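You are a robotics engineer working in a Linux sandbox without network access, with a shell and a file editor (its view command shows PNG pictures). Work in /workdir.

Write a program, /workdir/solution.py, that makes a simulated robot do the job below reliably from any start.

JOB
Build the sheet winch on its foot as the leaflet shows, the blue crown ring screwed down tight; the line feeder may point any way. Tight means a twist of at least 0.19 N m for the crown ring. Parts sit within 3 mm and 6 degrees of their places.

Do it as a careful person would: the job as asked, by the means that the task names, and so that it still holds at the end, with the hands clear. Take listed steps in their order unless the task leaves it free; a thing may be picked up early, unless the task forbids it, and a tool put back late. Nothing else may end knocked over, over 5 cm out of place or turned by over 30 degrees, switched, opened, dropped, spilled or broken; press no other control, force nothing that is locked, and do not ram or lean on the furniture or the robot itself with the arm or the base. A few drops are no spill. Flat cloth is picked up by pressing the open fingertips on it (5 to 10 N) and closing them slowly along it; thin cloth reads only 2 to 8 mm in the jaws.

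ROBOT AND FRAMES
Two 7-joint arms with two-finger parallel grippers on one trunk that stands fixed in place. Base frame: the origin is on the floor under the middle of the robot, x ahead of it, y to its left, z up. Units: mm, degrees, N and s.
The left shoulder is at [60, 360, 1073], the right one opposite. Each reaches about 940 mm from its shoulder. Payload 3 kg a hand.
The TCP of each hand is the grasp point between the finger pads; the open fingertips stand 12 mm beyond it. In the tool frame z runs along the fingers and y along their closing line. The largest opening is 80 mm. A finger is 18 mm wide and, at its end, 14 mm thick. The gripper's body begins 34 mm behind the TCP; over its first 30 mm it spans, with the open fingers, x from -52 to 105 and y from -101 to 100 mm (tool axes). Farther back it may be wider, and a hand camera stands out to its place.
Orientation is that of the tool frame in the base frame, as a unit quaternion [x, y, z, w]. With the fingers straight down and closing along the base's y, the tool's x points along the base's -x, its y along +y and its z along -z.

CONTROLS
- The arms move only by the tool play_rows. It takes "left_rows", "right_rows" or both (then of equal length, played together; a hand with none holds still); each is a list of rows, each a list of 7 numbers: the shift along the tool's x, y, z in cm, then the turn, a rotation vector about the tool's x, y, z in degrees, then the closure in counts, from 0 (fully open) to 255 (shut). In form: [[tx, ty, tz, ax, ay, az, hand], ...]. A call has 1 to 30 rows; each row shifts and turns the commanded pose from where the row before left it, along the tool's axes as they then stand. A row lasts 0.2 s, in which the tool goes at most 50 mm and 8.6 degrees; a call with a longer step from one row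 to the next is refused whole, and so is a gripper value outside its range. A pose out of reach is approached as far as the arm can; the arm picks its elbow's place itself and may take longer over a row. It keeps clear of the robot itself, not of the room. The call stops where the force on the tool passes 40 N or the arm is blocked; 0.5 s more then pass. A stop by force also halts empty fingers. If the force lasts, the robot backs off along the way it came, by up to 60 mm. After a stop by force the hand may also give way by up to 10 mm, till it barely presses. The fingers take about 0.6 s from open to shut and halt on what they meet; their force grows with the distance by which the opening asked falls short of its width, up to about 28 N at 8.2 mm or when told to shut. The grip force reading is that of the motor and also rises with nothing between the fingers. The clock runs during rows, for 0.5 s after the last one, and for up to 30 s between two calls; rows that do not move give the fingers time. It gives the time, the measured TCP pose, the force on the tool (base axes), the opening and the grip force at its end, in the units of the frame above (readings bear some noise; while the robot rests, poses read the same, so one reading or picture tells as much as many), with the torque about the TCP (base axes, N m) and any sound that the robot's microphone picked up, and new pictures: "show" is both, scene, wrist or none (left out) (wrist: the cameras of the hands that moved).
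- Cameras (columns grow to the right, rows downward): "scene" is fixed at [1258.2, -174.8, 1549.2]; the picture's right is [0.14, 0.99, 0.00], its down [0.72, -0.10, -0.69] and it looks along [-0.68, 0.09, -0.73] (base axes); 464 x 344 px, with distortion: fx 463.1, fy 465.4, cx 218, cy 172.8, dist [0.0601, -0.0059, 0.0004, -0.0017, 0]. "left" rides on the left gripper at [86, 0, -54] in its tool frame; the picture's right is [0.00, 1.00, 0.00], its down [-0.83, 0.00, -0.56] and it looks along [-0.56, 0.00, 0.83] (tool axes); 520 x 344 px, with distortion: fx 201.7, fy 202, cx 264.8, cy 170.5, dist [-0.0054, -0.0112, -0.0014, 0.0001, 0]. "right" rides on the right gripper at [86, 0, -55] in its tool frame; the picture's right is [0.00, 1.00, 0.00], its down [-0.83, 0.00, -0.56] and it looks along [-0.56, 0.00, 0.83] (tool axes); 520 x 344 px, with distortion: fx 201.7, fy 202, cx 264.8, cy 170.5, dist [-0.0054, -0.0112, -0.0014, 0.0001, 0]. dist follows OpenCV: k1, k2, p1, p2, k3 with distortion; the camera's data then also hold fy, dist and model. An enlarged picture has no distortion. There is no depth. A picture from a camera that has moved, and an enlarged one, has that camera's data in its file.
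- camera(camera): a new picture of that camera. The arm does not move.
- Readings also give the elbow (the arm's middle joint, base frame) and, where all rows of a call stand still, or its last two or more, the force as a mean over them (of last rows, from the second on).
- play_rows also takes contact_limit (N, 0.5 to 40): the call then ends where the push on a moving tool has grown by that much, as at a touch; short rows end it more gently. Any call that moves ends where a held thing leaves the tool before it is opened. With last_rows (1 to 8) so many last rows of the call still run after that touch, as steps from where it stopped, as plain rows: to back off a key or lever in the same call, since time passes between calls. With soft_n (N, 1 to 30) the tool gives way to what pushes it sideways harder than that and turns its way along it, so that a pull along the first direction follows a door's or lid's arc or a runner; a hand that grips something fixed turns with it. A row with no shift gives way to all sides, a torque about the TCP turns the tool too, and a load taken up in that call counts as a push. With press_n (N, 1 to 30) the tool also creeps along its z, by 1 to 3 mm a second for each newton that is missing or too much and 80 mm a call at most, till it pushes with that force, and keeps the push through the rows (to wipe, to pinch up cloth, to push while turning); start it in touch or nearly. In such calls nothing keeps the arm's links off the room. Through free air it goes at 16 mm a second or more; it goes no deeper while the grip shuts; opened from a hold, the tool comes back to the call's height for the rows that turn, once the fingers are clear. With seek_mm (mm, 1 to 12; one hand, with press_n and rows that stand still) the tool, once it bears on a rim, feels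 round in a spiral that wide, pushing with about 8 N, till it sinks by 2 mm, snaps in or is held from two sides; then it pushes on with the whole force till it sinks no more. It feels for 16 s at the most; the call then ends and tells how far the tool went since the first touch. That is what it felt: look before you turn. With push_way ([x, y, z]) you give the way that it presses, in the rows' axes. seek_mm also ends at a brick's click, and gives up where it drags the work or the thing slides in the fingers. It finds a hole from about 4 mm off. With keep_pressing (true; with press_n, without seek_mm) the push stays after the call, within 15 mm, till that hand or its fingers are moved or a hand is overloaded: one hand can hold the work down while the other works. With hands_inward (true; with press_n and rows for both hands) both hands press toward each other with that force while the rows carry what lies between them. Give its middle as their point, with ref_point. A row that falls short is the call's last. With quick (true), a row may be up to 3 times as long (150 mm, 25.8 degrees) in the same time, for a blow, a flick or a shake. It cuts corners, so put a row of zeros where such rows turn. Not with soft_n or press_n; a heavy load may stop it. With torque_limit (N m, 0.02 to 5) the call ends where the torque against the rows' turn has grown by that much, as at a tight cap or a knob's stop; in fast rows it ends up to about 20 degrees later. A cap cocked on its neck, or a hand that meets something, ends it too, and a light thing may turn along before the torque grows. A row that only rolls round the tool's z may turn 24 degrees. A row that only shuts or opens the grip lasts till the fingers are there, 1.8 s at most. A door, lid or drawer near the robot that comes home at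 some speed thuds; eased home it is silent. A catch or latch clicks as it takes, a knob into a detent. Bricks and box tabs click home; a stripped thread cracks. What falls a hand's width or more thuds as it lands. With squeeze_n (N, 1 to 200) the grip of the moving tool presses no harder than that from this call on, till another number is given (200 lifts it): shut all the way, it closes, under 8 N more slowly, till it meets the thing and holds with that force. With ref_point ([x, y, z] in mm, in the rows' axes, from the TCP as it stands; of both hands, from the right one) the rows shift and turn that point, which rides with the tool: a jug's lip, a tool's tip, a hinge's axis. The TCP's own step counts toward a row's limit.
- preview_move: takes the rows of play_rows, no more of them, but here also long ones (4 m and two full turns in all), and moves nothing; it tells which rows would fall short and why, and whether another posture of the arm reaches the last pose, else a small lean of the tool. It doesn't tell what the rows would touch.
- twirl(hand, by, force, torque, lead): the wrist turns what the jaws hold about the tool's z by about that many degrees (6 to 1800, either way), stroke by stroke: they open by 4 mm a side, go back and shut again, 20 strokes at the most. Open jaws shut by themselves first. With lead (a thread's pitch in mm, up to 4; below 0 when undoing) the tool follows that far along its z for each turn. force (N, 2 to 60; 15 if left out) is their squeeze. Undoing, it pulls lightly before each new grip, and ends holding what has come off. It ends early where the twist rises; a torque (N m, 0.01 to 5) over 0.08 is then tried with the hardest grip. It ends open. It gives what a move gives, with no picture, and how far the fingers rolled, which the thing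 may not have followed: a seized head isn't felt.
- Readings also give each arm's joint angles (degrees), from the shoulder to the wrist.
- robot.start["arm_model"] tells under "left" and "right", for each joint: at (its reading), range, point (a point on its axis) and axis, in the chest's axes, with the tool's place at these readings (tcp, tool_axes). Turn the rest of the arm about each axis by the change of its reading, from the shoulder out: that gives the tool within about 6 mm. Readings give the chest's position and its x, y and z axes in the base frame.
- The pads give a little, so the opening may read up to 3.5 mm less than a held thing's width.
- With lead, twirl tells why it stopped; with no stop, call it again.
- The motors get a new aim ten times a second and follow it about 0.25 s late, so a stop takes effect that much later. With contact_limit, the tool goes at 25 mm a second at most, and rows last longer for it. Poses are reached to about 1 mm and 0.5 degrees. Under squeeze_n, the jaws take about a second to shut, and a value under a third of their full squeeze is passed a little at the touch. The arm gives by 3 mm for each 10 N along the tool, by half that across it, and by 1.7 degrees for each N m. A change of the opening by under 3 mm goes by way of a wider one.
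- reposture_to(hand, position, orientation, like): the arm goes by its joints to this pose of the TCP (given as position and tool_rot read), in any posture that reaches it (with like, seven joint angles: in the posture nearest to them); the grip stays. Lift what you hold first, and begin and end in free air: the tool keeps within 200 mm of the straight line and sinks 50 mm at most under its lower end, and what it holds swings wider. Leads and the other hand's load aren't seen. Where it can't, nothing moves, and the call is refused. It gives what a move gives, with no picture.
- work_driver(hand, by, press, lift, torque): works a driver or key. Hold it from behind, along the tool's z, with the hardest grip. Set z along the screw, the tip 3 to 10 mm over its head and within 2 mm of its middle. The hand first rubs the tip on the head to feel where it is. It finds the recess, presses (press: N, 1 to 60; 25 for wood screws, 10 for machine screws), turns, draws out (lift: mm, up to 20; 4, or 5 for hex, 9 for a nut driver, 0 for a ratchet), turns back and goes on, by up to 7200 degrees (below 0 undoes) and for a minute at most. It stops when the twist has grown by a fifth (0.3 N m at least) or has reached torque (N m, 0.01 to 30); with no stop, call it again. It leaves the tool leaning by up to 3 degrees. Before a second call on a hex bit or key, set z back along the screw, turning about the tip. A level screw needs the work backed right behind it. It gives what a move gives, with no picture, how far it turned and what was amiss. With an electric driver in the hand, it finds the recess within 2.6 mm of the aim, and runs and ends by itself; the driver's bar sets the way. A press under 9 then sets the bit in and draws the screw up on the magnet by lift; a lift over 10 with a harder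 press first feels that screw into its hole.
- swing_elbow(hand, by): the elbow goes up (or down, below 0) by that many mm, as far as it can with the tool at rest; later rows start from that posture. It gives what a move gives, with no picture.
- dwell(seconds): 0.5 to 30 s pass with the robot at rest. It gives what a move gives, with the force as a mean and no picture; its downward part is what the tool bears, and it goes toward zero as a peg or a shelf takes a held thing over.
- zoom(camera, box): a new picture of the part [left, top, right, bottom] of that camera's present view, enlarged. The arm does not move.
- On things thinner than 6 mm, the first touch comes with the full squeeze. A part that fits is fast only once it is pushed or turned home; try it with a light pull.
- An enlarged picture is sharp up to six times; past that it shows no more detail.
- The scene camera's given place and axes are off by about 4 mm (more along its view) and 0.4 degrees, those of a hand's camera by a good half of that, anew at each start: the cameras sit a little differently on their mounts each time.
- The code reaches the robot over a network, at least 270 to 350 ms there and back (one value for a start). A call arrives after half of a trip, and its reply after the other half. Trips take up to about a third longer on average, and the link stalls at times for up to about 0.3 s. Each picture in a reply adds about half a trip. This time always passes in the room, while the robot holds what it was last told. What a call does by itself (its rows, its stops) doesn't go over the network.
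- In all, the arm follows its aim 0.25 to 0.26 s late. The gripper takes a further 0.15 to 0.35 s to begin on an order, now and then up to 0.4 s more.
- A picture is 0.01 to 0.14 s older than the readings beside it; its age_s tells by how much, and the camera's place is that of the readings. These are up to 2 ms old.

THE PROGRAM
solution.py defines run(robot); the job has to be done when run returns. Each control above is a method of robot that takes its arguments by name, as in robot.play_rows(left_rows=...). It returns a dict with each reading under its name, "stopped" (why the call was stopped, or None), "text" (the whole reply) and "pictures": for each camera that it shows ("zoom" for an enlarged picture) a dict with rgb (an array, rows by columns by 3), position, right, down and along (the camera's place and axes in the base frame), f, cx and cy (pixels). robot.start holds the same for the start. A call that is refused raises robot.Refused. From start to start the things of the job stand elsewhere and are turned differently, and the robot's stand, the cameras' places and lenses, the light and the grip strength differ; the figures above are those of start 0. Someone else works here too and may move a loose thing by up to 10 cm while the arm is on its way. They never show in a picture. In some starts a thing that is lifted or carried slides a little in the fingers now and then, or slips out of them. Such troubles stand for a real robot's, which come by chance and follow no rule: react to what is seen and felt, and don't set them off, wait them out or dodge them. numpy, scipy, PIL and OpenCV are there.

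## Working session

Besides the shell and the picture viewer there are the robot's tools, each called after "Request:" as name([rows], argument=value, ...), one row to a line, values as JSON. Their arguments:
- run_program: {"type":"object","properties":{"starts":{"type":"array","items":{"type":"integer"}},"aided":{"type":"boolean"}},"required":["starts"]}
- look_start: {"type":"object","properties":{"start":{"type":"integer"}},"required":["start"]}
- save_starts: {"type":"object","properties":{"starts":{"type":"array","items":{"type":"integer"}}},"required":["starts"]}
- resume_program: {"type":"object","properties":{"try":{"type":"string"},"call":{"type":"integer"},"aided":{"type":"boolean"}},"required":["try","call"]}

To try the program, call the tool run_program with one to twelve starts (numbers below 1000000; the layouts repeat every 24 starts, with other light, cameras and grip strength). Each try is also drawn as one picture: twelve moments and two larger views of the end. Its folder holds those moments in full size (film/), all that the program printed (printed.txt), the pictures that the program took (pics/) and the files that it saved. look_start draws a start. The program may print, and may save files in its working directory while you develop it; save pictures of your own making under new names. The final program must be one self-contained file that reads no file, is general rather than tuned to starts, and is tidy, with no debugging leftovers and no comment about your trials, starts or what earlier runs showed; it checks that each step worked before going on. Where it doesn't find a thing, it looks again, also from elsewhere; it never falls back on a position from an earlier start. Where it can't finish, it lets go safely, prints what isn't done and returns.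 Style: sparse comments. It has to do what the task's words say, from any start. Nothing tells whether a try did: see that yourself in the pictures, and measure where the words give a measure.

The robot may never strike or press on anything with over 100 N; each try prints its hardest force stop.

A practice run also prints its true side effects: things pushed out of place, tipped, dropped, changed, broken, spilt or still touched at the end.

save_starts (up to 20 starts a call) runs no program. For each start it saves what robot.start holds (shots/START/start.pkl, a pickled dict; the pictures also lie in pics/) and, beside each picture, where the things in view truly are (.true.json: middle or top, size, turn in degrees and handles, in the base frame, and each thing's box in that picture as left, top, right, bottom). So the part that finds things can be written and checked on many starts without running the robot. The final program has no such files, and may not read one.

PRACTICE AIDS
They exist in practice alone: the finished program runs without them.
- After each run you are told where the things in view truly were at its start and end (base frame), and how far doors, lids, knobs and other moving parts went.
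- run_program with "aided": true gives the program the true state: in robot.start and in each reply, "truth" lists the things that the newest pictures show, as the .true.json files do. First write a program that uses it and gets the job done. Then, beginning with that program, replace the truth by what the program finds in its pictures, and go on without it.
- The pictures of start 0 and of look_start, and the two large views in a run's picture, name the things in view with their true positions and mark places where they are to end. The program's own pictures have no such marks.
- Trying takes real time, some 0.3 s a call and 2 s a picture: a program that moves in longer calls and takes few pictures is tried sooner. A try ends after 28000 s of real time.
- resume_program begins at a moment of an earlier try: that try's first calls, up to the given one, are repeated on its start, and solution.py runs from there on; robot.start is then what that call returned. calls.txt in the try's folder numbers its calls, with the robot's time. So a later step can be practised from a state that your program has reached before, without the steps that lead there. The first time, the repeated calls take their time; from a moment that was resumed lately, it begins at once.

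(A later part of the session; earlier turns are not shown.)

```bash
cd /workdir; cat dev/p4_arm.py dev/p5_plan.py
```

```text
# ---------------------------------------------------------------- arms

# Balls of the forearm: share of the way from the wrist to the elbow, offset along the wrist's axis, radius.
FOREARM = np.array([[0, 20, 46], [0, -35, 50], [0, -85, 48], [0.18, -85, 38], [0.36, -60, 45], [0.58, 0, 60], [0.8, 0, 62]])
LINK_RADII = np.r_[FOREARM[:, 2], 50, 46]


class Arm:
    """One arm: its kinematics, its readings and the pose that it was last told."""

    def __init__(self, robot, side):
        self.robot, self.side = robot, side
        self.sign = 1 if side == "right" else -1
        start = robot.start
        model = start["arm_model"][side]
        chest = frame(start["chest position"], np.transpose(start["chest axes"]))
        self.zero = np.array(model["at"])
        self.limits = np.array(model["range"]).T
        self.pivots = apply(chest, np.array(model["point"]))
        self.axes = np.array(model["axis"]) @ chest[:3, :3].T
        self.zero_tool = chest @ frame(model["tcp"], np.transpose(model["tool_axes"]))
        self.shoulder = self.pivots[0]
        self.closure = 0
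        self.mount_error = np.eye(4)
        self.lens = start["pictures"][side]
        self.foot = self.held = None
        self.bias = np.zeros(3)
        self.read(start)
        self.aim = self.pose

    def read(self, reply):
        side = self.side
        self.reply = reply
        self.pose = frame(reply[side + "_position"] + self.bias, Rotation.from_quat(reply[side + "_tool_rot"]).as_matrix())
        self.force = np.array(reply.get(side + "_mean force", reply[side + "_wrist_force"]))
        self.opening = reply[side + "_opening"]
        self.joints = np.array(reply[side + "_joint angles"])
        return reply

    def angles(self, poses):
        """Yaw, lean and tilt, with the yaw wound into the wrist's range."""
        axes = DOWN @ poses[..., :3, :3]
        angles = np.degrees(np.stack([np.arctan2(axes[..., 0, 1], axes[..., 1, 1]), np.arcsin(np.clip(axes[..., 2, 1], -1, 1)),
                                      np.arctan2(-axes[..., 2, 0], axes[..., 2, 2])], -1))
        low = 70 * self.sign - 180
        angles[..., 0] = (angles[..., 0] - low) % 360 + low
        return angles

    def forward(self, joints):
        pose = np.tile(np.eye(4), (len(joints), 1, 1))
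        pivots, axes = [], []
        for i, (pivot, axis) in enumerate(zip(self.pivots, self.axes)):
            pivots.append(pose[:, :3, :3] @ pivot + pose[:, :3, 3])
            axes.append(pose[:, :3, :3] @ axis)
            rotation = spin(np.outer(joints[:, i] - self.zero[i], axis))
            pose = pose @ frame(pivot - rotation @ pivot, rotation)
        return pose @ self.zero_tool, np.stack(pivots, 1), np.stack(axes, 1)

    def links(self, joints):
        """Centres of the balls that stand for the forearm and the wrist."""
        tools, pivots, axes = self.forward(joints)
        wrist, elbow = pivots[:, 5:6], pivots[:, 3:4]
        forearm = wrist + FOREARM[:, :1] * (elbow - wrist) + FOREARM[:, 1:2] * axes[:, 5:6]
        return np.concatenate([forearm, apply(tools, np.outer([-235, -175], UP))], 1)

    def solve(self, poses):
        """Joint angles with the elbow straight up, and the degrees left to the nearest limit."""
        way = poses[:, :3, 3] - 220 * poses[:, :3, 2] - self.shoulder
        joints = np.tile([0.0, 20, 0, 100, 0, 60, 0], (len(poses), 1))
        joints[:, 0] = self.sign * np.degrees(np.arctan2(way[:, 1], way[:, 0]))
        joints[:, 6] = joints[:, 0] - self.sign * self.angles(poses)[:, 0]
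        for _ in range(14):
            at, pivots, axes = self.forward(joints)
            error = np.c_[(poses[:, :3, 3] - at[:, :3, 3]) / 300,
                          np.radians(rotation_vector(poses[:, :3, :3] @ at[:, :3, :3].transpose(0, 2, 1)))]
            rates = np.concatenate([np.cross(axes, at[:, None, :3, 3] - pivots) / 300, axes], 2)
            rates[:, 2] = 0
            square = rates.transpose(0, 2, 1) @ rates + 0.002 * np.eye(6)
            step = np.degrees(rates @ np.linalg.solve(square, error[..., None]))[..., 0]
            joints = np.clip(joints + step / np.maximum(1, np.abs(step).max(1, keepdims=True) / 25), *self.limits)
        room = np.minimum(joints - self.limits[0], self.limits[1] - joints)
        room[:, 3] = np.minimum(joints[:, 3] - 30, room[:, 3])
        return joints, np.where(norm(error) < 0.01, room.min(1), -90)

    def play(self, poses, **options):
        """Runs the tool through these poses. Returns why it stopped, or None."""
        for first in range(0, len(poses), 30):
            rows = []
            for pose in poses[first:first + 30]:
                step = inverse(self.aim) @ pose
                rows.append([*(step[:3, 3] / 10).tolist(), *rotation_vector(step[:3, :3]).tolist(), self.closure])
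                self.aim = pose
            reply = self.read(self.robot.play_rows(**{self.side + "_rows": rows}, **options))
            if reply["stopped"] or "press_n" in options or "soft_n" in options:
                self.aim = self.pose
            if reply["stopped"]:
                return reply["stopped"]
        return None

    def spaced(self, corners, step, ease=True):
        """Rows' poses along these corners, at most `step` mm apart."""
        corners = np.array(corners)
        values = np.c_[corners[:, :3, 3], self.angles(corners)]
        legs = np.diff(values, axis=0)
        ends = np.r_[0, np.cumsum(np.maximum(norm(legs[:, :3]) / step, np.abs(legs[:, 3:]).sum(1) / 8) + 1e-6)]
        count = int(np.ceil(ends[-1])) + (2 if ease and ends[-1] > 1 else 0)
        weights = np.minimum(1, np.minimum(np.arange(count) + 1, count - np.arange(count)) / (3 if ease else 1))
        places = np.cumsum(weights) / weights.sum() * ends[-1]
        values = np.stack([np.interp(places, ends, column) for column in values.T], 1)
        return tool_pose(values[:, :3], values[:, 3:])

    def move(self, pose, step=40, **options):
        return self.play(self.spaced([self.aim, pose], step, ease=step > 10), **options)

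    def set_opening(self, width):
        self.closure = int(np.clip(round(255 * (1 - width / 80)), 0, 255))

    def fingers(self, width, **options):
        self.set_opening(width)
        return self.play([self.aim] * 2, **options)

    def go(self, pose, **options):
        """A move through free air."""
        if norm(pose[:3, 3] - self.aim[:3, 3]) > 0.5 or norm(self.angles(pose) - self.angles(self.aim)) > 0.5:
            self.expect(self.move(pose, **options))
        if norm(pose[:3, 3] - self.pose[:3, 3]) > 10:
            self.aim = self.pose
            raise Trouble(f"the {self.side} arm fell short")

    def swing(self, pose, joints):
        """A long move through free air. It goes by the joints, since the elbow wanders in long rows."""
        if np.abs(joints - self.joints).max() > 15:
            orientation = Rotation.from_matrix(pose[:3, :3]).as_quat().tolist()
            try:
                reply = self.read(self.robot.reposture_to(hand=self.side, position=(pose[:3, 3] - self.bias).tolist(),
                                                          orientation=orientation, like=joints.tolist()))
                self.aim = self.pose if reply["stopped"] else pose
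                self.expect(reply["stopped"])
            except self.robot.Refused:
                count = 2 + int(np.abs(joints - self.joints) @ [0.4, 0.4, 0.4, 0.3, 0.15, 0.15, 0.13])
                self.expect(self.play(self.forward(np.linspace(self.joints, joints, count))[0]))
        self.go(pose)

    def grip(self):
        """The grip that it has on the held part."""
        return Grip(inverse(self.held.pose), self.opening + 1, play=9)

    def expect(self, stopped):
        if stopped:
            raise Trouble(f"the {self.side} arm stopped: {stopped}")

    def creep(self, pose, limit):
        """A short, guarded move that makes up for the arm's present lag."""
        lag = self.aim @ inverse(self.pose)
        lag = frame(self.aim[:3, 3] - self.pose[:3, 3] + pose[:3, 3], lag[:3, :3] @ pose[:3, :3])
        return self.move(lag, 4.5, contact_limit=limit)

    def picture(self, box):
        reply = self.robot.zoom(camera=self.side, box=[int(round(value)) for value in box])
        picture = Picture(reply["pictures"]["zoom"], self)
        # The tool's reading has a steady offset that the camera's place does not share.
        change = 0.2 * (picture.tool - self.pose)[:3, 3]
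        self.bias, self.pose = self.bias + change, shifted(self.pose, change)
        return picture

    def look(self, points, margin=20, detail=2.6):
        """An enlarged picture round these points, with at most `detail` pixels to the millimetre."""
        local = apply(inverse(self.pose @ CAMERA), points)
        depth = np.maximum(local[:, 2:], 30)
        pixels = [self.lens["cx"], self.lens["cy"]] + self.lens["f"] * local[:, :2] / depth
        size = np.array(self.lens["rgb"].shape[1::-1])
        span = np.ptp(pixels, axis=0) + 2 * margin * self.lens["f"] / depth.mean()
        span = size * np.clip(max(*span / size, self.lens["f"] / depth.mean() / detail), 0.18, 1)
        low = np.clip((pixels.max(0) + pixels.min(0) - span) / 2, 0, size - span)
        return self.picture([*low, *low + span])


# ---------------------------------------------------------------- planning

@dataclass(eq=False)
class Grip:
    """The tool's pose in a part's frame, the part's width there, and the room between it and the open fingers."""
    tool: np.ndarray
    width: float
    cost: float = 0
    play: float = 10

    @property
    def opening(self):
        return self.width + self.play


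def pinch(tilt, floor, ahead=0):
    """Tool pose with the pads on the z axis and the fingers' lowest corner at the height `floor`."""
    cos, sin = np.cos(np.radians(tilt)), np.sin(np.radians(tilt))
    return tool_pose([7 * sin + ahead * cos, 0, floor + 12 * cos + 9 * abs(sin)], [0, 0, tilt])


def round_grips(width, floor, tilts=(-15, 0, 10, 20, 25, 30, 35, 42, 50), ahead=0, cost=0):
    return [Grip(pinch(tilt, floor, ahead), width, cost + 0.08 * abs(tilt - 5) + 0.2 * max(tilt - 30, 0)) for tilt in tilts]


def side_grips(width, heights, tilts=((0, -32), (0, -27), (0, 0), (180, 0), (180, 44), (180, 50))):
    """Grips across a part on its side, at these heights along its axis. The tilted ones can stand it up."""
    return [Grip(on_side(height, width) @ turn("z", float(yaw)) @ pinch(tilt, max(width / 2 - 9, 1.2)), width, 3)
            for height, (yaw, tilt) in product(heights, tilts)]


def end_grips(kind, width, tilts=(0,)):
    """Grips on both ends of a part on its side."""
    lying = on_side(kind.height / 2, width) @ turn("z", 90.0)
    return [Grip(lying @ pinch(tilt, max(width / 2 - 9, 1.5), ahead), kind.height, 8) for tilt, ahead in grid(tilts, [-6, 0, 6])]


def on_side(height, width):
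    """The frame of the bench, under this height of a part on its side, in the part's frame."""
    return inverse(frame([height, 0, width / 2]) @ turn("y", -90.0))


def jaw_rim_grips():
    """Grips across the whole jaw when it lies upside down."""
    return [Grip(overturn(JAW) @ pinch(tilt, floor), 76, 6 + floor / 4, 4) for tilt, floor in grid([-48, -40, -32, 0, 40, 48, 56], [8, 13])]


def feeder_grips():
    """Grips across the feeder's ring, its arm and its leg, from either face."""
    over = overturn(FEEDER)
    grips = []
    for tilt, side in grid(np.arange(-60, 61, 10), [0, 180]):
        cost = 0.08 * abs(tilt)
        grips += [Grip(face @ turn("z", side + spun) @ pinch(tilt, floor), 42, cost + abs(spun) / 30 + (floor > 0))
                  for face in (np.eye(4), over) for spun, floor in grid(np.arange(-54, 55, 18), [-2, 2])]
        grips += [Grip(face @ frame([x, 0, 0]) @ turn("z", side) @ pinch(tilt, floor), 12.4, cost + 5)
                  for face, x, floor in ((np.eye(4), 37, -2), (over, 38, 2), (over, 43, 14), (over, 43, 21))]
    return grips


@lru_cache
def cramped_feeder_grips():
    """Leaning grips across the feeder's ring, and grips with one finger in its bore."""
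    grips = []
    for face, side in product((np.eye(4), overturn(FEEDER)), (0, 180)):
        grips += [Grip(face @ turn("z", side + spun) @ frame(4 * UP) @ turn("x", lean) @ pinch(tilt, -3), 42, 10 + abs(lean) / 2, 6)
                  for spun, lean, tilt in grid(np.arange(-54, 55, 9), [-8, -4, 0, 4, 8], np.arange(-30, 31, 5))]
        grips += [Grip(face @ turn("z", way) @ frame([0, 15.5, 0]) @ turn("z", float(side)) @ pinch(tilt, 1.5), 10.9, 12, 6)
                  for way, tilt in grid(np.arange(-45, 226, 15), [-10, 0, 10])]
    return grips


GRIPS = {PIN: round_grips(10, 13, ahead=4) + round_grips(10, 16, ahead=4, cost=4),
         GEAR: round_grips(37, 2.5, ahead=4), THRUST: round_grips(50, 2),
         CAGE: round_grips(39.5, 6), SPACER: round_grips(37, 2), JAW: round_grips(44, 19.5) + jaw_rim_grips(),
         DRUM: round_grips(56.5, 56, (0, 15, 30, 40, 50)), SHAFT: round_grips(21, 128),
         CROWN: round_grips(47.5, 4), FEEDER: feeder_grips()}
SIDE_GRIPS = {PIN: side_grips(10, (16, 20)) + end_grips(PIN, 10), SHAFT: side_grips(14, (85, 105)),
              JAW: round_grips(44, 19.5, (-50, -42, -35, 56), cost=3),
              **{kind: side_grips(GRIPS[kind][0].width, [kind.height / 2 + 3]) + end_grips(kind, GRIPS[kind][0].width)
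                 for kind in (GEAR, THRUST, CAGE, SPACER, CROWN)}}
FINE_SPINS = turn("z", circling(120))
SPINS = FINE_SPINS[::4]


@lru_cache
def hand_balls(opening):
    return np.vstack([box.balls(radius) + [0, 0, 0, 2] for box, radius in BODY_BOXES]
                     + [box.balls(radius) for box, radius in finger_boxes(opening)])


def gaps(centres, radii, things, limit):
    """For each row of balls, the least gap to these things, cut off at `limit`."""
    least = np.full(len(centres), float(limit))
    for thing in things:
        least = np.minimum(least, (thing.distance(centres, limit + radii) - radii).min(1))
    return least


def hand_gaps(tools, opening, things, limit):
    balls = hand_balls(round(opening))
    return gaps(apply(tools, balls[:, :3]), balls[:, 3], things, limit)


def raised(poses, height):
    return shifted(poses, np.maximum(height - poses[..., 2, 3], 0)[..., None] * UP)


def link_gaps(arm, joints, things, limit):
    centres = arm.links(joints)
    return np.minimum(gaps(centres, LINK_RADII, things, limit), (centres[..., 2] - LINK_RADII).min(1) - TABLE)


def reach_costs(arm, tools, things, slack=0):
    """Grows as the arm nears a joint's limit or a thing; infinite where it cannot stand."""
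    joints, room = arm.solve(tools)
    gap = link_gaps(arm, joints, things, 40)
    return np.where((gap > 10 - slack) & (room > 3 - slack), 0.25 * np.maximum(25 - room, 0) + 0.3 * (40 - gap), np.inf)


def stand_costs(arm, poses, grips, things, lifts=0, slack=0):
    """For each pose of a part and each grip, the cost of coming down to it and rising from it."""
    tools = shifted(poses[:, None] @ np.array([grip.tool for grip in grips]), np.multiply.outer(lifts, UP)).reshape(-1, 4, 4)
    openings = np.tile([grip.opening for grip in grips], len(poses))
    overhangs = [thing for thing in things if thing.kind in PARTS and thing.rim()[:, 2].max() > TABLE + 110]
    costs = np.where(tools[:, 2, 2] < -0.4, 0.01 * np.abs(arm.angles(tools)[:, 0] - arm.angles(arm.aim)[0]), np.inf)
    for opening in np.unique(openings):
        balls, rows = hand_balls(round(opening)), np.flatnonzero((openings == opening) & np.isfinite(costs))
        for batch in np.array_split(rows, 1 + len(rows) // 400) if len(rows) else ():
            lowest = (apply(tools[batch], balls[:, :3])[..., 2] - balls[:, 3]).min(1)
            gap = hand_gaps(tools[batch], opening, things, 12)
            for rise in (25, 50, 80):
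                clear = np.flatnonzero(gap > -slack)
                gap[clear] = np.minimum(gap[clear], hand_gaps(shifted(tools[batch[clear]], rise * UP), opening, overhangs, 12))
            lack = np.maximum(0.9 - np.minimum(gap, lowest - TABLE), 0)
            costs[batch] += np.where(lack <= slack, 0.8 * (12 - gap) + 12 / np.maximum(gap, 1) + 20 * lack, np.inf)
    for stands in (tools, raised(tools, 990)):
        rows = np.flatnonzero(np.isfinite(costs))
        if len(rows):
            costs[rows] += reach_costs(arm, stands[rows], things, slack)
    return costs.reshape(len(poses), -1)


@dataclass
class Goal:
    """Where a part is to go: its poses, any of which will do, and how far above them its guide begins."""
    poses: np.ndarray
    entry: float = 0
    post: Thing = None

    def drop(self, grip):
        """How far above its seat the part must be let go, for the hand to stay clear of the post."""
        if self.post is None:
            return 0
        drops = np.arange(self.entry, -2, -2).clip(0)
        clear = hand_gaps(shifted(self.poses[0] @ grip.tool, drops[:, None] * UP), grip.opening, [self.post], 9) > 2.5
        return drops[max(np.cumprod(clear).sum() - 1, 0)]

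    def costs(self, arm, kind, grips, things, slack=0):
        """The cost for each of the poses and each grip, and for each grip the height at which it lets go."""
        drops = np.array([self.drop(grip) for grip in grips], float)
        costs = stand_costs(arm, self.poses, grips, things, drops, slack)
        for extra in (15, 30):
            stuck = np.flatnonzero(np.isinf(costs).all(0) & (drops + 7 <= self.entry))
            if len(stuck):
                drops[stuck] += 3
                costs[:, stuck] = extra + stand_costs(arm, self.poses, [grips[i] for i in stuck], things, drops[stuck], slack)
        costs[:, drops > np.clip(self.entry - 5, 0, 80)] = np.inf
        return costs + drops * (0.25 if kind in (DRUM, SHAFT) else 0.02), drops


@dataclass(eq=False)
class Pick:
    """A way to take a part; `pose` is the part's pose with the spin that suits the grip."""
    arm: Arm
    grip: Grip
    pose: np.ndarray
    cost: float

    @property
    def tool(self):
        return self.pose @ self.grip.tool


def picks(arm, part, things, tried, cramped):
    """The ways in which an arm can take a part; `cramped` ones leave less room. Those like the ones `tried` cost more."""
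    kind = part.kind
    tipped = kind in SIDE_GRIPS and 25 < slant(part.pose) < 155
    poses = part.pose[None] if kind is FEEDER else part.pose @ FINE_SPINS[::6 if tipped else 2]
    if kind in REVERSIBLE and tipped:
        poses = np.concatenate([poses, poses @ overturn(kind)])
    grips = GRIPS[kind] + SIDE_GRIPS.get(kind, []) * int(tipped)
    if cramped:
        if tipped and kind is not JAW:
            width, tilts = SIDE_GRIPS[kind][0].width, np.arange(-56, 57, 7)
            heights = np.arange(25, 120, 15) if kind is SHAFT else kind.height * np.array([0.5, 0.85])
            grips = grips + side_grips(width, heights, grid([0, 180], tilts)) + end_grips(kind, width, tilts) * (kind is not SHAFT)
        grips = [Grip(grip.tool, grip.width, grip.cost + 8, min(grip.play, 5)) for grip in grips] + (cramped_feeder_grips() if kind is FEEDER else [])
    costs = stand_costs(arm, poses, grips, things, slack=1.2 * cramped)
    for earlier in tried:
        tools = poses[:, None] @ np.array([grip.tool for grip in grips])
        costs += 10 * (earlier.arm is arm) * (np.abs(tools - earlier.tool)[..., :3, :3].max((2, 3)) < 0.4)
    return [Pick(arm, grip, pose, cost + grip.cost) for grip, cost, pose in zip(grips, costs.min(0), poses[costs.argmin(0)])
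            if np.isfinite(cost) and hand_gaps(grip.tool[None], grip.opening, [Thing(kind, np.eye(4))], 5)[0] > 1.2]


def routes(options, kind, goal_for, things):
    """For each arm and each pose of its goal, the best pick that gets a part there: (cost, pick, pose), best first."""
    found = []
    for arm in dict.fromkeys(pick.arm for pick in options):
        own, goal = [pick for pick in options if pick.arm is arm], goal_for(arm)
        costs = goal.costs(arm, kind, [pick.grip for pick in own], things)[0] + [pick.cost for pick in own]
        found += [(row.min(), own[row.argmin()], pose) for row, pose in zip(costs, goal.poses) if np.isfinite(row.min())]
    return sorted(found, key=lambda route: route[0])


def shoves(arm, part, things):
    """Ways to push a part along with the shut fingertips: (cost, the tool's first pose, its shift)."""
    shut, rim, balls = [Grip(np.eye(4), 0, play=0)], part.rim(), hand_balls(0)
    tools = tool_pose(np.zeros(3), grid(circling(24), [-20, 0, 20], np.arange(-45, 60, 15)))
    tips = apply(tools, balls[:, :3])
    lows = (tips[..., 2] - balls[:, 3]).min(1)
    tools = shifted(tools, np.c_[part.centre[:2] - 9 * tools[:, :2, 2], rim[:, 2].min() + 2 - lows])
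    for way in circle(1, 0, count=17)[1:]:
        lead = 19 - ((rim - part.centre) @ way).min()
        starts = shifted(tools, -lead * way)
        costs = stand_costs(arm, starts, shut, [part, *things])[:, 0]
        for run in range(15, 110, 15):
            rows = np.flatnonzero(np.isfinite(costs))
            if not len(rows) or min(thing.distance(rim + (run - 8) * way + UP, 1).min() for thing in things) < -1:
                break
            costs[rows] = np.maximum(costs[rows], stand_costs(arm, shifted(starts[rows], run * way), shut, things)[:, 0])
            if run > 15 and np.isfinite(costs.min()):
                yield costs.min(), starts[costs.argmin()], run * way


def rests_aside(kind):
    """Groups of poses in which a part can be set down, the handiest first."""
    yaws = circling(18)
    if kind is FEEDER:
        return [laid(kind, pitch, yaws) for pitch in (-19.5, 90, 180)]
    return [standing(yaws)] * (kind is not SHAFT) + [laid(kind, -side_pitch(kind), yaws)] * (kind in SIDE_GRIPS)


def covers(upper, lower):
    """Whether one thing is in the way of lifting another."""
    return upper.distance(lower.rim() + np.arange(6, 50, 3)[:, None, None] * UP, 1).min() < -1.5
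```

```bash
cd /workdir; cat dev/p6_job.py
```

```text
# ---------------------------------------------------------------- the job

POST = Kind("post", [Tube(0, 13, 0, 148.2)], 13, 149)
POST_TOP, CROWN_HOME, LEAD, TWIST = 148.2, 141, 1.5, 0.3
# Each part with its seat in the foot's frame: the offset from the post and the height of its underside.
STEPS = [(PIN, -37, 12), (PIN, 37, 12), (GEAR, -37, 22), (GEAR, 37, 22), (THRUST, 0, 41), (CAGE, 0, 49),
         (SPACER, 0, 71), (CAGE, 0, 81), (DRUM, 0, 24), (JAW, 0, 104), (FEEDER, 0, 131), (SHAFT, 0, 22),
         (CROWN, 0, 145)]


class Builder:
    def __init__(self, robot):
        self.robot = robot
        self.arms = [Arm(robot, "right"), Arm(robot, "left")]
        self.active = self.arms[0]
        self.foot = self.bench = None
        self.around, self.loose, self.built, self.tried = [], [], [], []
        self.first_pictures, self.first_things = {}, []
        self.handled = None
        self.tight = False

    def things(self, but=None):
        return [thing for thing in (self.foot, *self.around, *self.loose, *self.built) if thing and thing is not but]

    def inset(self, place):
        """How far a place lies within the part of the bench that the things first stood on."""
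        if self.bench is None:
            return 320 - norm((place - self.foot.place)[:2])
        return cv2.pointPolygonTest(self.bench, tuple(place[:2]), True)

    def other(self, arm):
        return self.arms[arm is self.arms[0]]

    # -------- moving

    def park(self, arm):
        pose = tool_pose([360, -350 * arm.sign, 1290], [0, 0, 0])
        if norm(arm.aim[:3, 3] - pose[:3, 3]) > 10:
            self.travel(arm, pose)

    def use(self, arm):
        self.park(self.other(arm))
        self.active = arm

    def travel(self, arm, goal):
        """Up, across and down, as high as the hand and its load need."""
        balls = hand_balls(round(max(arm.opening, 80 * (1 - arm.closure / 255))))
        if arm.held:
            balls = np.vstack([balls, np.pad(arm.held.rim(), ((0, 0), (0, 1)))])
        ways = []
        for height in range(900, 1250, 25):
            corners = raised(np.array([arm.aim, goal]), height)
            joints, room = arm.solve(corners)
            path = np.linspace(joints[0] + arm.joints - arm.solve(arm.aim[None])[0][0], joints[1], 50)
            centres = apply(arm.forward(path)[0], balls[:, :3])
            gap = min(gaps(centres, balls[:, 3], self.things(), 25).min(), centres[..., 2].min() - TABLE - 70,
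                      link_gaps(arm, path, self.things(), 35).min() - 10)
            ways.append((gap - 100 * (room.min() < 0), corners, joints[1]))
            if ways[-1][0] >= 25:
                break
        _, corners, joints = max(ways, key=lambda way: way[0])
        arm.go(corners[0])
        arm.swing(corners[1], joints)
        near = gaps(apply(np.linspace(corners[1], goal, 8), balls[:, :3]), balls[:, 3], self.things(), 9).min() < 7
        arm.go(goal, **({"contact_limit": 10} if near else {}))

    def face(self, arm, tool):
        """Goes to a place to look from, and takes the fingers out of the picture."""
        self.travel(arm, tool)
        if arm.closure:
            arm.fingers(80)

    def view(self, arm, thing, bearing, slope=30, distance=260, margin=20):
        """A picture of a thing from about this bearing (the hand's yaw) and slope from the vertical, or None."""
        angles = grid(circling(24), [0], np.arange(-20, 56, 8))
        tools = tool_pose(np.zeros(3), angles)
        cameras, things = tools @ CAMERA, self.things(thing)
        tools = raised(shifted(tools, thing.centre - distance * cameras[:, :3, 2] - cameras[:, :3, 3]), 925)
        costs = np.abs((angles[:, 0] - bearing + 180) % 360 - 180) / 15 + np.abs(180 - slant(cameras) - slope) / 4
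        costs += reach_costs(arm, tools, things) + np.where(hand_gaps(tools, 80, things, 30) > 20, 0, np.inf)
        best = np.argsort(costs)[:25]
        costs = costs[best] + [25 * hidden(thing.face() + UP, (tool @ CAMERA)[:3, 3], things).mean() for tool in tools[best]]
        if not np.isfinite(costs.min()):
            return None
        self.face(arm, tools[best[costs.argmin()]])
        return arm.look(thing.rim(), margin)

    # -------- finding

    def missing(self):
        """The kind of each part whose place is not known."""
        needed, known = [step[0] for step in STEPS], [thing.kind for thing in self.loose + self.built]
        return [kind for kind in PARTS for _ in range(needed.count(kind) - known.count(kind))]

    def look_over(self, shift):
        pictures = {}
        for arm in (self.active, self.other(self.active)):
            self.use(arm)
            for x, yaw, tilt in ((450, 0, 22), (610, 180 * arm.sign, 22), (780, 180 * arm.sign, 32)):
                tool = tool_pose(np.zeros(3), [yaw, 0, tilt])
                eye = (x + shift[0], -arm.sign * (140 + shift[1]), 1170)
                self.face(arm, shifted(tool, eye - (tool @ CAMERA)[:3, 3]))
                for left, top in product((65, 255), (0, 112)):
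                    pictures[eye, left, top] = arm.picture([left, top, left + 200, top + 132])
        return pictures

    def survey(self):
        """Looks over the whole bench with both hand cameras, and from other places while something is missing."""
        if self.handled in self.loose:
            self.loose.remove(self.handled)
            self.loose += self.study(self.handled, 0.35) if self.handled.kind is not SHAFT else []
        for shift in ((0, 0), (25, 70), (-25, -70)):
            taken = self.look_over(shift)
            pictures = list(taken.values())
            if not (all(arm.foot for arm in self.arms) or self.find_foot(pictures)):
                continue
            overhead = Overhead(pictures, self.foot.place, 540)
            self.around, self.loose = ([thing for thing in group if self.in_place(thing, pictures)]
                                       for group in (self.around, self.loose))
            if not self.find_surroundings(overhead):
                continue
            if SHAFT in self.missing():
                self.find_shaft(pictures)
            if taken.keys() == self.first_pictures.keys():
                self.find_moved([picture.news(self.first_pictures[key]) for key, picture in taken.items()])
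            for kind in dict.fromkeys(self.missing()):
                self.find_upright(overhead, kind, 0.35 if kind is PIN and not any(shift) else 0.28)
            if not self.first_pictures:
                self.first_pictures, self.first_things = taken, self.things()
                rims = np.vstack([thing.rim() for thing in self.things()])
                self.bench = cv2.convexHull(rims[rims[:, 2] < TABLE + 5, :2].astype(np.float32))
            if not self.missing():
                return
        if not self.first_pictures:
            raise Trouble("the foot, the leaflet or the parts block is not in sight")

    def in_place(self, thing, pictures):
        others = self.things(thing)
        seen = refine(thing, pictures, [0.7, 0.7, 0, 0, 0, 0], others, rounds=5)
        return seen.match > 0.28 and off_colour(seen, pictures, others) < 0.15

    def find_foot(self, pictures):
        """Finds the foot, and measures it closely with each hand camera, which it also serves to calibrate."""
        found = Overhead(pictures, (650, 0), 520).find(FOOT, standing(np.arange(0, 180, 3)), 4, [])
        if not found:
            return False
        self.foot = found[0]
        for arm in (self.active, self.other(self.active)):
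            self.use(arm)
            views, fingers = [], []
            for bearing, slope, opening in ((0, 38, 80), (70, 30, 50), (130, 22, 24), (195, 5, 80)):
                views += filter(None, [self.view(arm, self.foot, bearing * arm.sign, slope, 380, 0)])
                if opening < 80:
                    arm.fingers(opening)
                    fingers.append(arm.look(apply(arm.pose, Pads(opening).lines[:, :3]), 8, 6))
            foot = calibrate(arm, self.foot, views, fingers)
            if foot.match < 0.35:
                return False
            arm.foot = foot
        self.foot = self.active.foot
        return True

    def fixture(self, kind):
        return next((thing for thing in self.around if thing.kind is kind), None)

    def find_surroundings(self, overhead):
        def facing(guess):
            to_foot, to_robot = apply(inverse(guess.pose), np.array([self.foot.place, [0, 0, TABLE]]))[:, 1]
            return -400 < to_foot < -100 and to_robot < 0

        yaw = rotation_vector(self.foot.pose[:3, :3])[2]
        for kind, yaws, plausible in ((LEAFLET, yaw + grid([0, 180], np.arange(-12, 13, 1.5)).sum(1), facing),
                                      (BLOCK, circling(120), bool),
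                                      (PUMP, [0], lambda guess: norm(guess.place - self.foot.place) > 300)):
            if not self.fixture(kind):
                found = overhead.find(kind, standing(yaws), 8, self.things(), plausible)
                self.around += found[:1] or [thing for thing in self.first_things if thing.kind is kind]
        return self.fixture(LEAFLET) and self.fixture(BLOCK)

    def find_shaft(self, pictures):
        """Looks for the shaft in its hole in the parts block."""
        guess = Thing(SHAFT, self.fixture(BLOCK).pose @ frame([10, 0, 4]))
        seen = refine(guess, pictures, [1, 1, 0, 0, 0, 0], self.things(), rounds=6)
        if seen.match < 0.36:
            views = self.views(guess)
            seen = refine(guess, views, [1.5, 1.5, 0, 0, 0, 0], self.things())
        self.loose += [seen] * (seen.match > 0.3)

    def find_upright(self, overhead, kind, match):
        """Adds the parts of a kind that lie as they were laid out. All that is not plain to see gets a close look."""
        count = self.missing().count(kind) * (kind is not SHAFT)
        if not count:
            return
        guesses = overhead.find(kind, RING_RESTS if kind is FEEDER else standing(), count + 3 + 6 * (kind is PIN), self.things(),
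                                lambda guess: self.inset(guess.place) > -130)[:count + 3]
        sure = [guess for guess in guesses[:count] if guess.match > 0.36 and kind is not FEEDER and not self.first_pictures]
        self.loose += sure
        studied = []
        for guess in guesses:
            if len(sure) + sum(part.match > 0.42 for part in studied) < count and not clashes(guess, sure + studied):
                studied += self.study(guess, match)
        self.loose += sorted(studied, key=lambda part: -part.match)[:count - len(sure)]

    def find_moved(self, news):
        """Looks for missing parts, however they lie, where the bench has changed since it was first seen."""
        steps = np.arange(-450, 451, 6)
        spots = grid(steps, steps, [12, 42, 70, 98, 126, 154]) + self.foot.place
        low = spots[:, 2] < TABLE + 20
        near = np.min([thing.distance(spots, 20) for thing in self.things() if thing.kind is not LEAFLET], axis=0) < 20
        spots = spots[low | near]
        spots = spots[[self.inset(spot) > -130 for spot in spots]]
        for _ in range(6):
            if not self.missing():
                return
            news = [picture.without([thing for thing in self.things() if thing not in self.first_things]) for picture in news]
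            merits = newness(spots, news)
            spot = spots[np.argmax(merits * np.where(spots[:, 2] < TABLE + 20, 1, 0.7))]
            if merits.max() < 0.04:
                return
            spots = spots[norm(spots - spot) > 35]
            views = self.views(Thing(SPOT, frame(spot)), 15 + max(np.hypot(kind.radius, kind.height / 2) for kind in self.missing()))
            fits = filter(None, (hunt(kind, spot, views, news, self.things()) for kind in set(self.missing())))
            self.loose += sorted(fits, key=lambda fit: fit.match)[-1:]

    def views(self, thing, margin=30):
        """Close views from three sides."""
        arm = min(self.arms, key=lambda arm: norm(arm.shoulder - thing.place) - 100 * (arm is self.active))
        self.use(arm)
        return list(filter(None, (self.view(arm, thing, bearing * arm.sign, 28, 260, margin) for bearing in (20, 110, 200))))

    def study(self, guess, match=0.27):
        """Measures a part's whole pose from close by. Returns a list that holds it, or is empty if it is not there."""
        views, others = self.views(guess), self.things()
        seen = (fit_feeder if guess.kind is FEEDER else fit_round)(guess, views, others)
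        return [seen] if seen.match > match and off_colour(seen, views, others) < 0.15 else []

    # -------- handling

    def take(self, part, pick):
        arm, grip, others = pick.arm, pick.grip, self.things(part)
        self.use(arm)
        self.tried.append(pick)
        self.handled = part
        posed, tool = Thing(part.kind, pick.pose), pick.tool
        way = unit(UP - tool[2, 1] * tool[:3, 1])
        depth = np.clip((posed.rim() @ way).max() - tool[:3, 3] @ way + 14, 10, 45)
        arm.fingers(grip.opening)
        self.travel(arm, shifted(tool, (depth + 22) * way))
        picture = arm.look(posed.rim())
        # A single view of a shiny rod on its side tells less than the three that it was found in.
        shift = 0.3 if part.kind in RODS and part.lying else 2
        spread = [2, 2, 0.7, 1.5, 1.5, 1.5] if part.kind is FEEDER else [shift, shift, 0, 0, 0, shift * yaw_spread(posed) / 6]
        seen = refine(posed, [picture], spread, others)
        if seen.match - off_colour(seen, [picture], others) < 0.2:
            raise Trouble(f"the {part.kind.name} is not where it was")
        tool = seen.pose @ grip.tool
        for gap in (depth + 4, 5, 0):
            if arm.creep(shifted(tool, gap * way), 6) and (gap or norm((arm.pose - tool)[:3, 3]) > 2.5):
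                raise Trouble(f"the fingers met something on their way to the {part.kind.name}")
        arm.expect(arm.fingers(0))
        if abs(arm.opening + 1 - grip.width) > 3:
            arm.fingers(grip.opening)
            raise Trouble(f"the fingers missed the {part.kind.name}")
        self.loose.remove(part)
        held = inverse(arm.pose) @ seen.pose
        arm.held = Thing(part.kind, shifted(held, [0, inverse(grip.tool)[1, 3] - held[1, 3], 0]))
        arm.expect(arm.move(shifted(arm.aim, 30 * way), 8))

    def look_in_hand(self, arm):
        """Measures how the part sits between the fingers. Returns how far its edges have moved."""
        picture = arm.look(apply(arm.pose, arm.held.rim()), 15)
        before = Thing(arm.held.kind, picture.tool @ arm.held.pose)
        pivot = frame(apply(picture.tool, 5 * UP[None])[0]) @ turn("z", arm.angles(arm.pose)[0])
        yaw = float(before.kind is FEEDER or before.lying)
        seen = refine(before, [picture], [0.6, 0.3, 0.5, 0.5, 0.7, yaw], self.things(), pivot)
        pitches = np.arange(-40.0, 41, 10) if seen.match < 0.3 and before.kind is not PIN else [0.0]
        # How far a pin has sunk cannot be seen from straight above.
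        sag = 3 * norm(unit(picture.pose[:3, 3] - before.centre)[:2]) if before.kind is PIN else 3
        slid = max((refine(Thing(before.kind, pivot @ turn("y", pitch) @ inverse(pivot) @ before.pose), [picture],
                           [0.6, 0.3, sag, 1 + yaw, 3.5, yaw], self.things(), pivot, 14) for pitch in pitches),
                   key=lambda fit: fit.match)
        if slid.match > seen.match + (0.07 if len(pitches) == 1 else 0.12):
            seen = slid
        if seen.match < 0.15:
            return np.inf
        arm.held = Thing(seen.kind, inverse(picture.tool) @ seen.pose)
        return norm(apply(seen.pose @ inverse(before.pose), before.rim()) - before.rim()).max()

    def hover(self, arm, goal):
        """Brings the held part over its goal. Returns the pose that it is to get, and the height at which to let go."""
        for _ in range(3):
            costs, (drop,) = goal.costs(arm, arm.held.kind, [arm.grip()], self.things(), 1.5 if goal.entry else 5)
            if np.isinf(costs).all():
                raise Trouble(f"the {arm.held.kind.name} cannot reach its place as it is held")
            pose = goal.poses[costs.argmin()]
            over = shifted(pose @ arm.grip().tool, (goal.entry + 18) * UP)
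            if norm((over - arm.pose)[:3, 3]) > 15 or np.abs(over - arm.pose)[:3, :3].max() > 0.15:
                self.travel(arm, over)
            if self.look_in_hand(arm) < 4:
                return pose, drop
        raise Trouble(f"the {arm.held.kind.name} is not as it was between the fingers")

    def release(self, arm):
        arm.held = None
        arm.expect(arm.fingers(arm.opening + 10))
        arm.go(shifted(arm.aim, 40 * UP))

    def lower(self, arm, pose, entry, drop):
        """Lowers the held part along its guide; if it catches, lifts it again and returns False."""
        tool, aim = pose @ arm.grip().tool, drop or -5

        def height():
            return (arm.pose @ arm.held.pose)[2, 3] - pose[2, 3]

        stopped = (arm.creep(shifted(tool, (entry + 9) * UP), 6) or arm.creep(shifted(tool, (entry + 3) * UP), 6)
                   or arm.creep(shifted(tool, aim * UP), 8))
        if stopped and arm.opening > 5 and max(entry - 4, drop + 3) < height() < entry + 4:
            arm.play([arm.aim] * 3, press_n=9, seek_mm=4, push_way=(-UP @ arm.pose[:3, :3]).tolist())
            if drop + 2 < height() < entry - 3:
                arm.creep(shifted(arm.pose, (aim - height()) * UP), 8)
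        if arm.opening < 5:
            raise Trouble(f"the {arm.held.kind.name} slipped out")
        if height() < drop + np.clip(entry / 2, 2.5, 4.5):
            return True
        arm.expect(arm.move(shifted(arm.pose, (entry + 18 - height()) * UP), 8))
        return False

    def insert(self, arm, goal):
        for _ in range(3):
            pose, drop = self.hover(arm, goal)
            if self.lower(arm, pose, goal.entry, drop):
                self.release(arm)
                return pose
        raise Trouble(f"the {arm.held.kind.name} does not go into its place")

    def set_down(self, arm, pose):
        """Lowers the held part over this pose until it touches, and lets go."""
        tool = pose @ arm.grip().tool
        if not arm.creep(shifted(tool, 6 * UP), 4):
            arm.creep(shifted(tool, -6 * UP), 3)
        self.release(arm)

    def free_spots(self, rests, part):
        """These poses of a part, moved to roomy spots of bare bench that both arms reach well."""
        spots = apply(self.foot.pose, grid(np.arange(-300, 301, 10), np.arange(-300, 301, 10), [0]))
        room = np.min([[self.inset(spot) + 10 for spot in spots],
                       *(thing.distance(spots + 5 * UP, 130) for thing in self.things(part))], axis=0)
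        room -= norm(Thing(part.kind, rests[0]).rim()[:, :2]).max()
        merit = np.where(room > 5, np.minimum(room, 40) - 0.08 * norm(spots[:, :2] - [500, 0]), -np.inf)
        poses = []
        while len(poses) < 4 * len(rests) and np.isfinite(merit.max()):
            spot = spots[merit.argmax()]
            merit[norm(spots - spot) < 70] = -np.inf
            poses.extend(shifted(rests, spot * [1, 1, 0]))
        return np.array(poses)

    def routes(self, part, goal_for, instead_of=None, cramped=False):
        things = self.things(instead_of or part)
        options = [pick for arm in self.arms for pick in picks(arm, part, things, self.tried, cramped)]
        return routes(options, part.kind, goal_for, things)

    def routes_aside(self, part, rests, instead_of=None, cramped=False):
        goal = Goal(self.free_spots(rests, instead_of or part))
        return self.routes(part, lambda arm: goal, instead_of, cramped) if len(goal.poses) else []

    def plan_aside(self, part, wanted):
        """A pick and a pose on bare bench for a part. A `wanted` one goes where it can be taken onward, if it can."""
        ways = rests_aside(part.kind)
        for cramped in (False, True):
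            fallback = None
            for index, rests in enumerate(ways):
                for _, pick, pose in self.routes_aside(part, rests, None, cramped)[:24:3]:
                    moved = Thing(part.kind, pose)
                    if (not wanted or self.routes(moved, self.seat, part)
                            or any(self.routes_aside(moved, handier, part) for handier in ways[:index])):
                        return pick, pose
                    fallback = fallback or (pick, pose)
            if fallback:
                return fallback
        return None

    def set_aside(self, part, wanted=False):
        """Moves a part to bare bench. Returns whether there was a way."""
        plan = self.plan_aside(part, wanted)
        if not plan:
            return False
        pick, pose = plan
        self.take(part, pick)
        centre = frame(Thing(part.kind, pose).centre)
        pose, _ = self.hover(pick.arm, Goal(centre @ turn("z", np.array([0.0, -10, 10])) @ inverse(centre) @ pose))
        self.set_down(pick.arm, pose)
        seen = self.study(Thing(part.kind, pose))
        if not seen:
            raise Trouble(f"the {part.kind.name} is not where it was set down")
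        self.loose += seen
        return True

    # -------- building

    def seat(self, arm):
        """The goal of the next part, as this arm sees the foot."""
        kind, x, z = STEPS[len(self.built)]
        poses = arm.foot.pose @ frame([x, 0, z]) @ (FINE_SPINS if x else SPINS)
        return Goal(poses, {PIN: 22, GEAR: 39}.get(kind, POST_TOP) - z, None if x else Thing(POST, arm.foot.pose))

    def seated(self, part, but=None, match=0.26):
        """Looks whether a part sits in this pose, from other sides too if it does not seem so."""
        arm, others = self.active, self.things(but)
        bearing = arm.angles(arm.aim)[0]
        for side in (0, 100, -100):
            views = list(filter(None, [self.view(arm, part, bearing + side, 45, 220)]))
            seen = refine(part, views, [0.25, 0.25, 2, 0, 0, 3 * (part.kind is FEEDER)], others, part.pose)
            if seen.match > match and abs(seen.place[2] - part.place[2]) < 2.5 and off_colour(seen, views, others) < 0.2:
                return True
        return False

    def advance(self):
        """Fits the next part, or else moves what stands in the way of that."""
        kind = STEPS[len(self.built)][0]
        parts = [thing for thing in self.loose if thing.kind is kind]
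        if not parts:
            for feeder in self.loose:
                if feeder.kind is FEEDER and not self.tried and self.set_aside(feeder):
                    break
            raise Trouble(f"the {kind.name} is not in sight")
        on_foot = [thing for thing in self.loose if self.foot.distance(thing.rim() * [1, 1, 0] + (TABLE + 6) * UP, 1).min() < -3]
        parts = [part for part in parts if part in on_foot] or parts
        seat = self.seat(self.active).poses[0]
        for part in parts:
            if norm(part.place - seat[:3, 3]) < 2.5 and slant(part.pose) < 6:
                self.loose.remove(part)
                return self.count_in(part)
        for thing in self.loose:
            on_part = any(covers(thing, part) and not covers(part, thing) for part in parts)
            if thing not in parts and (on_part or thing in on_foot):
                return self.make_way(thing, wanted=False)
        plans = ([(*route, part) for part in parts for route in self.routes(part, self.seat)[:1]]
                 or [(*route, part) for part in parts for route in self.routes(part, self.seat, cramped=True)[:1]])
        if not plans:
            return self.make_way(parts[0], wanted=True)
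        _, pick, _, part = min(plans, key=lambda plan: plan[0])
        self.take(part, pick)
        part = Thing(kind, self.insert(pick.arm, self.seat(pick.arm)))
        if not self.seated(part):
            raise Trouble(f"the {kind.name} does not sit in its place")
        self.count_in(part)

    def count_in(self, part):
        self.built.append(part)
        self.tried.clear()

    def make_way(self, part, wanted):
        """Lays a part where it is handier, or else moves a neighbour that hems it in, or else pushes it clear."""
        if self.set_aside(part, wanted):
            return
        gaps_to = {thing: thing.distance(part.rim(), 99).min() for thing in self.loose if thing.kind is not SHAFT}
        near = [thing for thing in sorted(gaps_to, key=gaps_to.get) if thing is not part and gaps_to[thing] < 80]
        rest = [thing for thing in self.things(part) if thing not in near]
        if any(picks(arm, part, rest, [], True) for arm in self.arms) and any(map(self.set_aside, near)):
            return
        self.handled = part
        self.shove(part)
        raise Trouble(f"no grip suits the {part.kind.name}")

    def shove(self, part):
        """Pushes a part with the fingertips, toward the robot and away from the post if it can."""
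        def cost(way):
            end = (part.centre + way[2])[:2]
            return way[0] + 0.5 * norm(end - [450, 0]) - min(norm(end - self.foot.place[:2]), 130)

        ways = [(*way, arm) for arm in self.arms for way in shoves(arm, part, self.things(part))
                if self.inset(part.centre + way[2]) > min(self.inset(part.centre), 0)]
        if ways:
            _, start, shift, arm = min(ways, key=cost)
            self.use(arm)
            arm.fingers(0)
            self.travel(arm, shifted(start, 40 * UP))
            self.loose.remove(part)
            if not arm.creep(shifted(start, 4 * UP), 6):
                arm.creep(start, 4)
                arm.creep(shifted(arm.pose, shift), 8)
            arm.go(shifted(arm.aim, 40 * UP))

    def twirl(self, height, **options):
        """Turns the crown ring, which sits at this height on the post. Returns the robot's reply."""
        grip = GRIPS[CROWN][1]
        seats = {arm: arm.foot.pose @ frame(height * UP) @ SPINS for arm in self.arms}
        costs = {arm: stand_costs(arm, seats[arm], [grip], self.things(self.built[-1])) for arm in self.arms}
        arm = min(self.arms, key=lambda arm: costs[arm].min() - 5 * (arm is self.active))
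        tool = seats[arm][costs[arm].argmin()] @ grip.tool
        self.use(arm)
        arm.fingers(grip.opening + 6)
        self.travel(arm, shifted(tool, 35 * UP))
        for gap in (20, 5, 0):
            arm.expect(arm.creep(shifted(tool, gap * UP), 6))
        reply = arm.read(self.robot.twirl(hand=arm.side, lead=LEAD * np.sign(options["by"]), **options))
        arm.aim = arm.pose
        arm.fingers(72)
        arm.go(shifted(arm.aim, 40 * UP))
        return reply

    def tighten(self):
        """Runs the crown ring down lightly, sees that it is home, and then tightens it."""
        home = Thing(CROWN, self.active.foot.pose @ frame(CROWN_HOME * UP))
        self.twirl(STEPS[-1][2] - 1, by=1400)
        if not self.seated(home, self.built[-1]):
            self.twirl(CROWN_HOME + 2, by=-1200)
            raise Trouble("the crown ring does not run down its thread")
        for _ in range(4):
            reply = self.twirl(CROWN_HOME, by=360, torque=TWIST)
            if "torque asked for" in (reply["stopped"] or "") and abs(reply["fingers rolled"]) < 10:
                self.tight = True
                return
        raise Trouble("the crown ring does not get tight")

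    def free_hand(self):
        """Sets down what the hand still holds, on bare bench or else where it came from."""
        arm = self.active
        arm.aim = arm.pose
        arm.play([arm.aim] * 3)
        if arm.held and arm.opening > 5:
            part = Thing(arm.held.kind, arm.pose @ arm.held.pose)
            as_held = shifted(part.pose, np.r_[-part.centre[:2], TABLE - part.rim()[:, 2].min()])
            pose = self.tried[-1].pose
            for rests in (*rests_aside(part.kind), turn("z", circling(18)) @ as_held):
                poses = self.free_spots(rests, part)
                costs = stand_costs(arm, poses, [arm.grip()], self.things()) if len(poses) else np.array(np.inf)
                if np.isfinite(costs.min()):
                    pose = poses[costs.argmin()]
                    break
            self.travel(arm, shifted(pose @ arm.grip().tool, 30 * UP))
            self.look_in_hand(arm)
            self.set_down(arm, pose)
        arm.held = None

    def recover(self):
        """Frees the hand, sees whether the part has got into its seat after all, and looks over the bench."""
        self.free_hand()
        if len(self.built) < len(STEPS):
            kind = STEPS[len(self.built)][0]
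            if self.tried and kind is not FEEDER and norm((self.active.pose[:3, 3] - self.foot.place)[:2]) < 200:
                part = Thing(kind, self.seat(self.active).poses[0])
                if self.seated(part, match=0.4):
                    self.count_in(part)
            self.survey()

    def run(self):
        trouble, tries = Trouble("nothing has been seen yet"), 0
        while not self.tight and tries < 10:
            count = len(self.built)
            try:
                if trouble:
                    self.recover()
                trouble = self.advance() if len(self.built) < len(STEPS) else self.tighten()
            except (Trouble, self.robot.Refused) as error:
                trouble = error
            tries = 0 if len(self.built) > count else tries + 1
        for last in (self.free_hand, *(partial(self.park, arm) for arm in self.arms)):
            try:
                last()
            except (Trouble, self.robot.Refused) as error:
                print("While clearing the hands:", error)
        if not self.tight:
            left = [kind.name for kind, _, _ in STEPS[len(self.built):]]
            print(f"Not done: {', '.join(left + ['tightening the crown ring'])}. Last trouble: {trouble}")


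def run(robot):
    Builder(robot).run()
```

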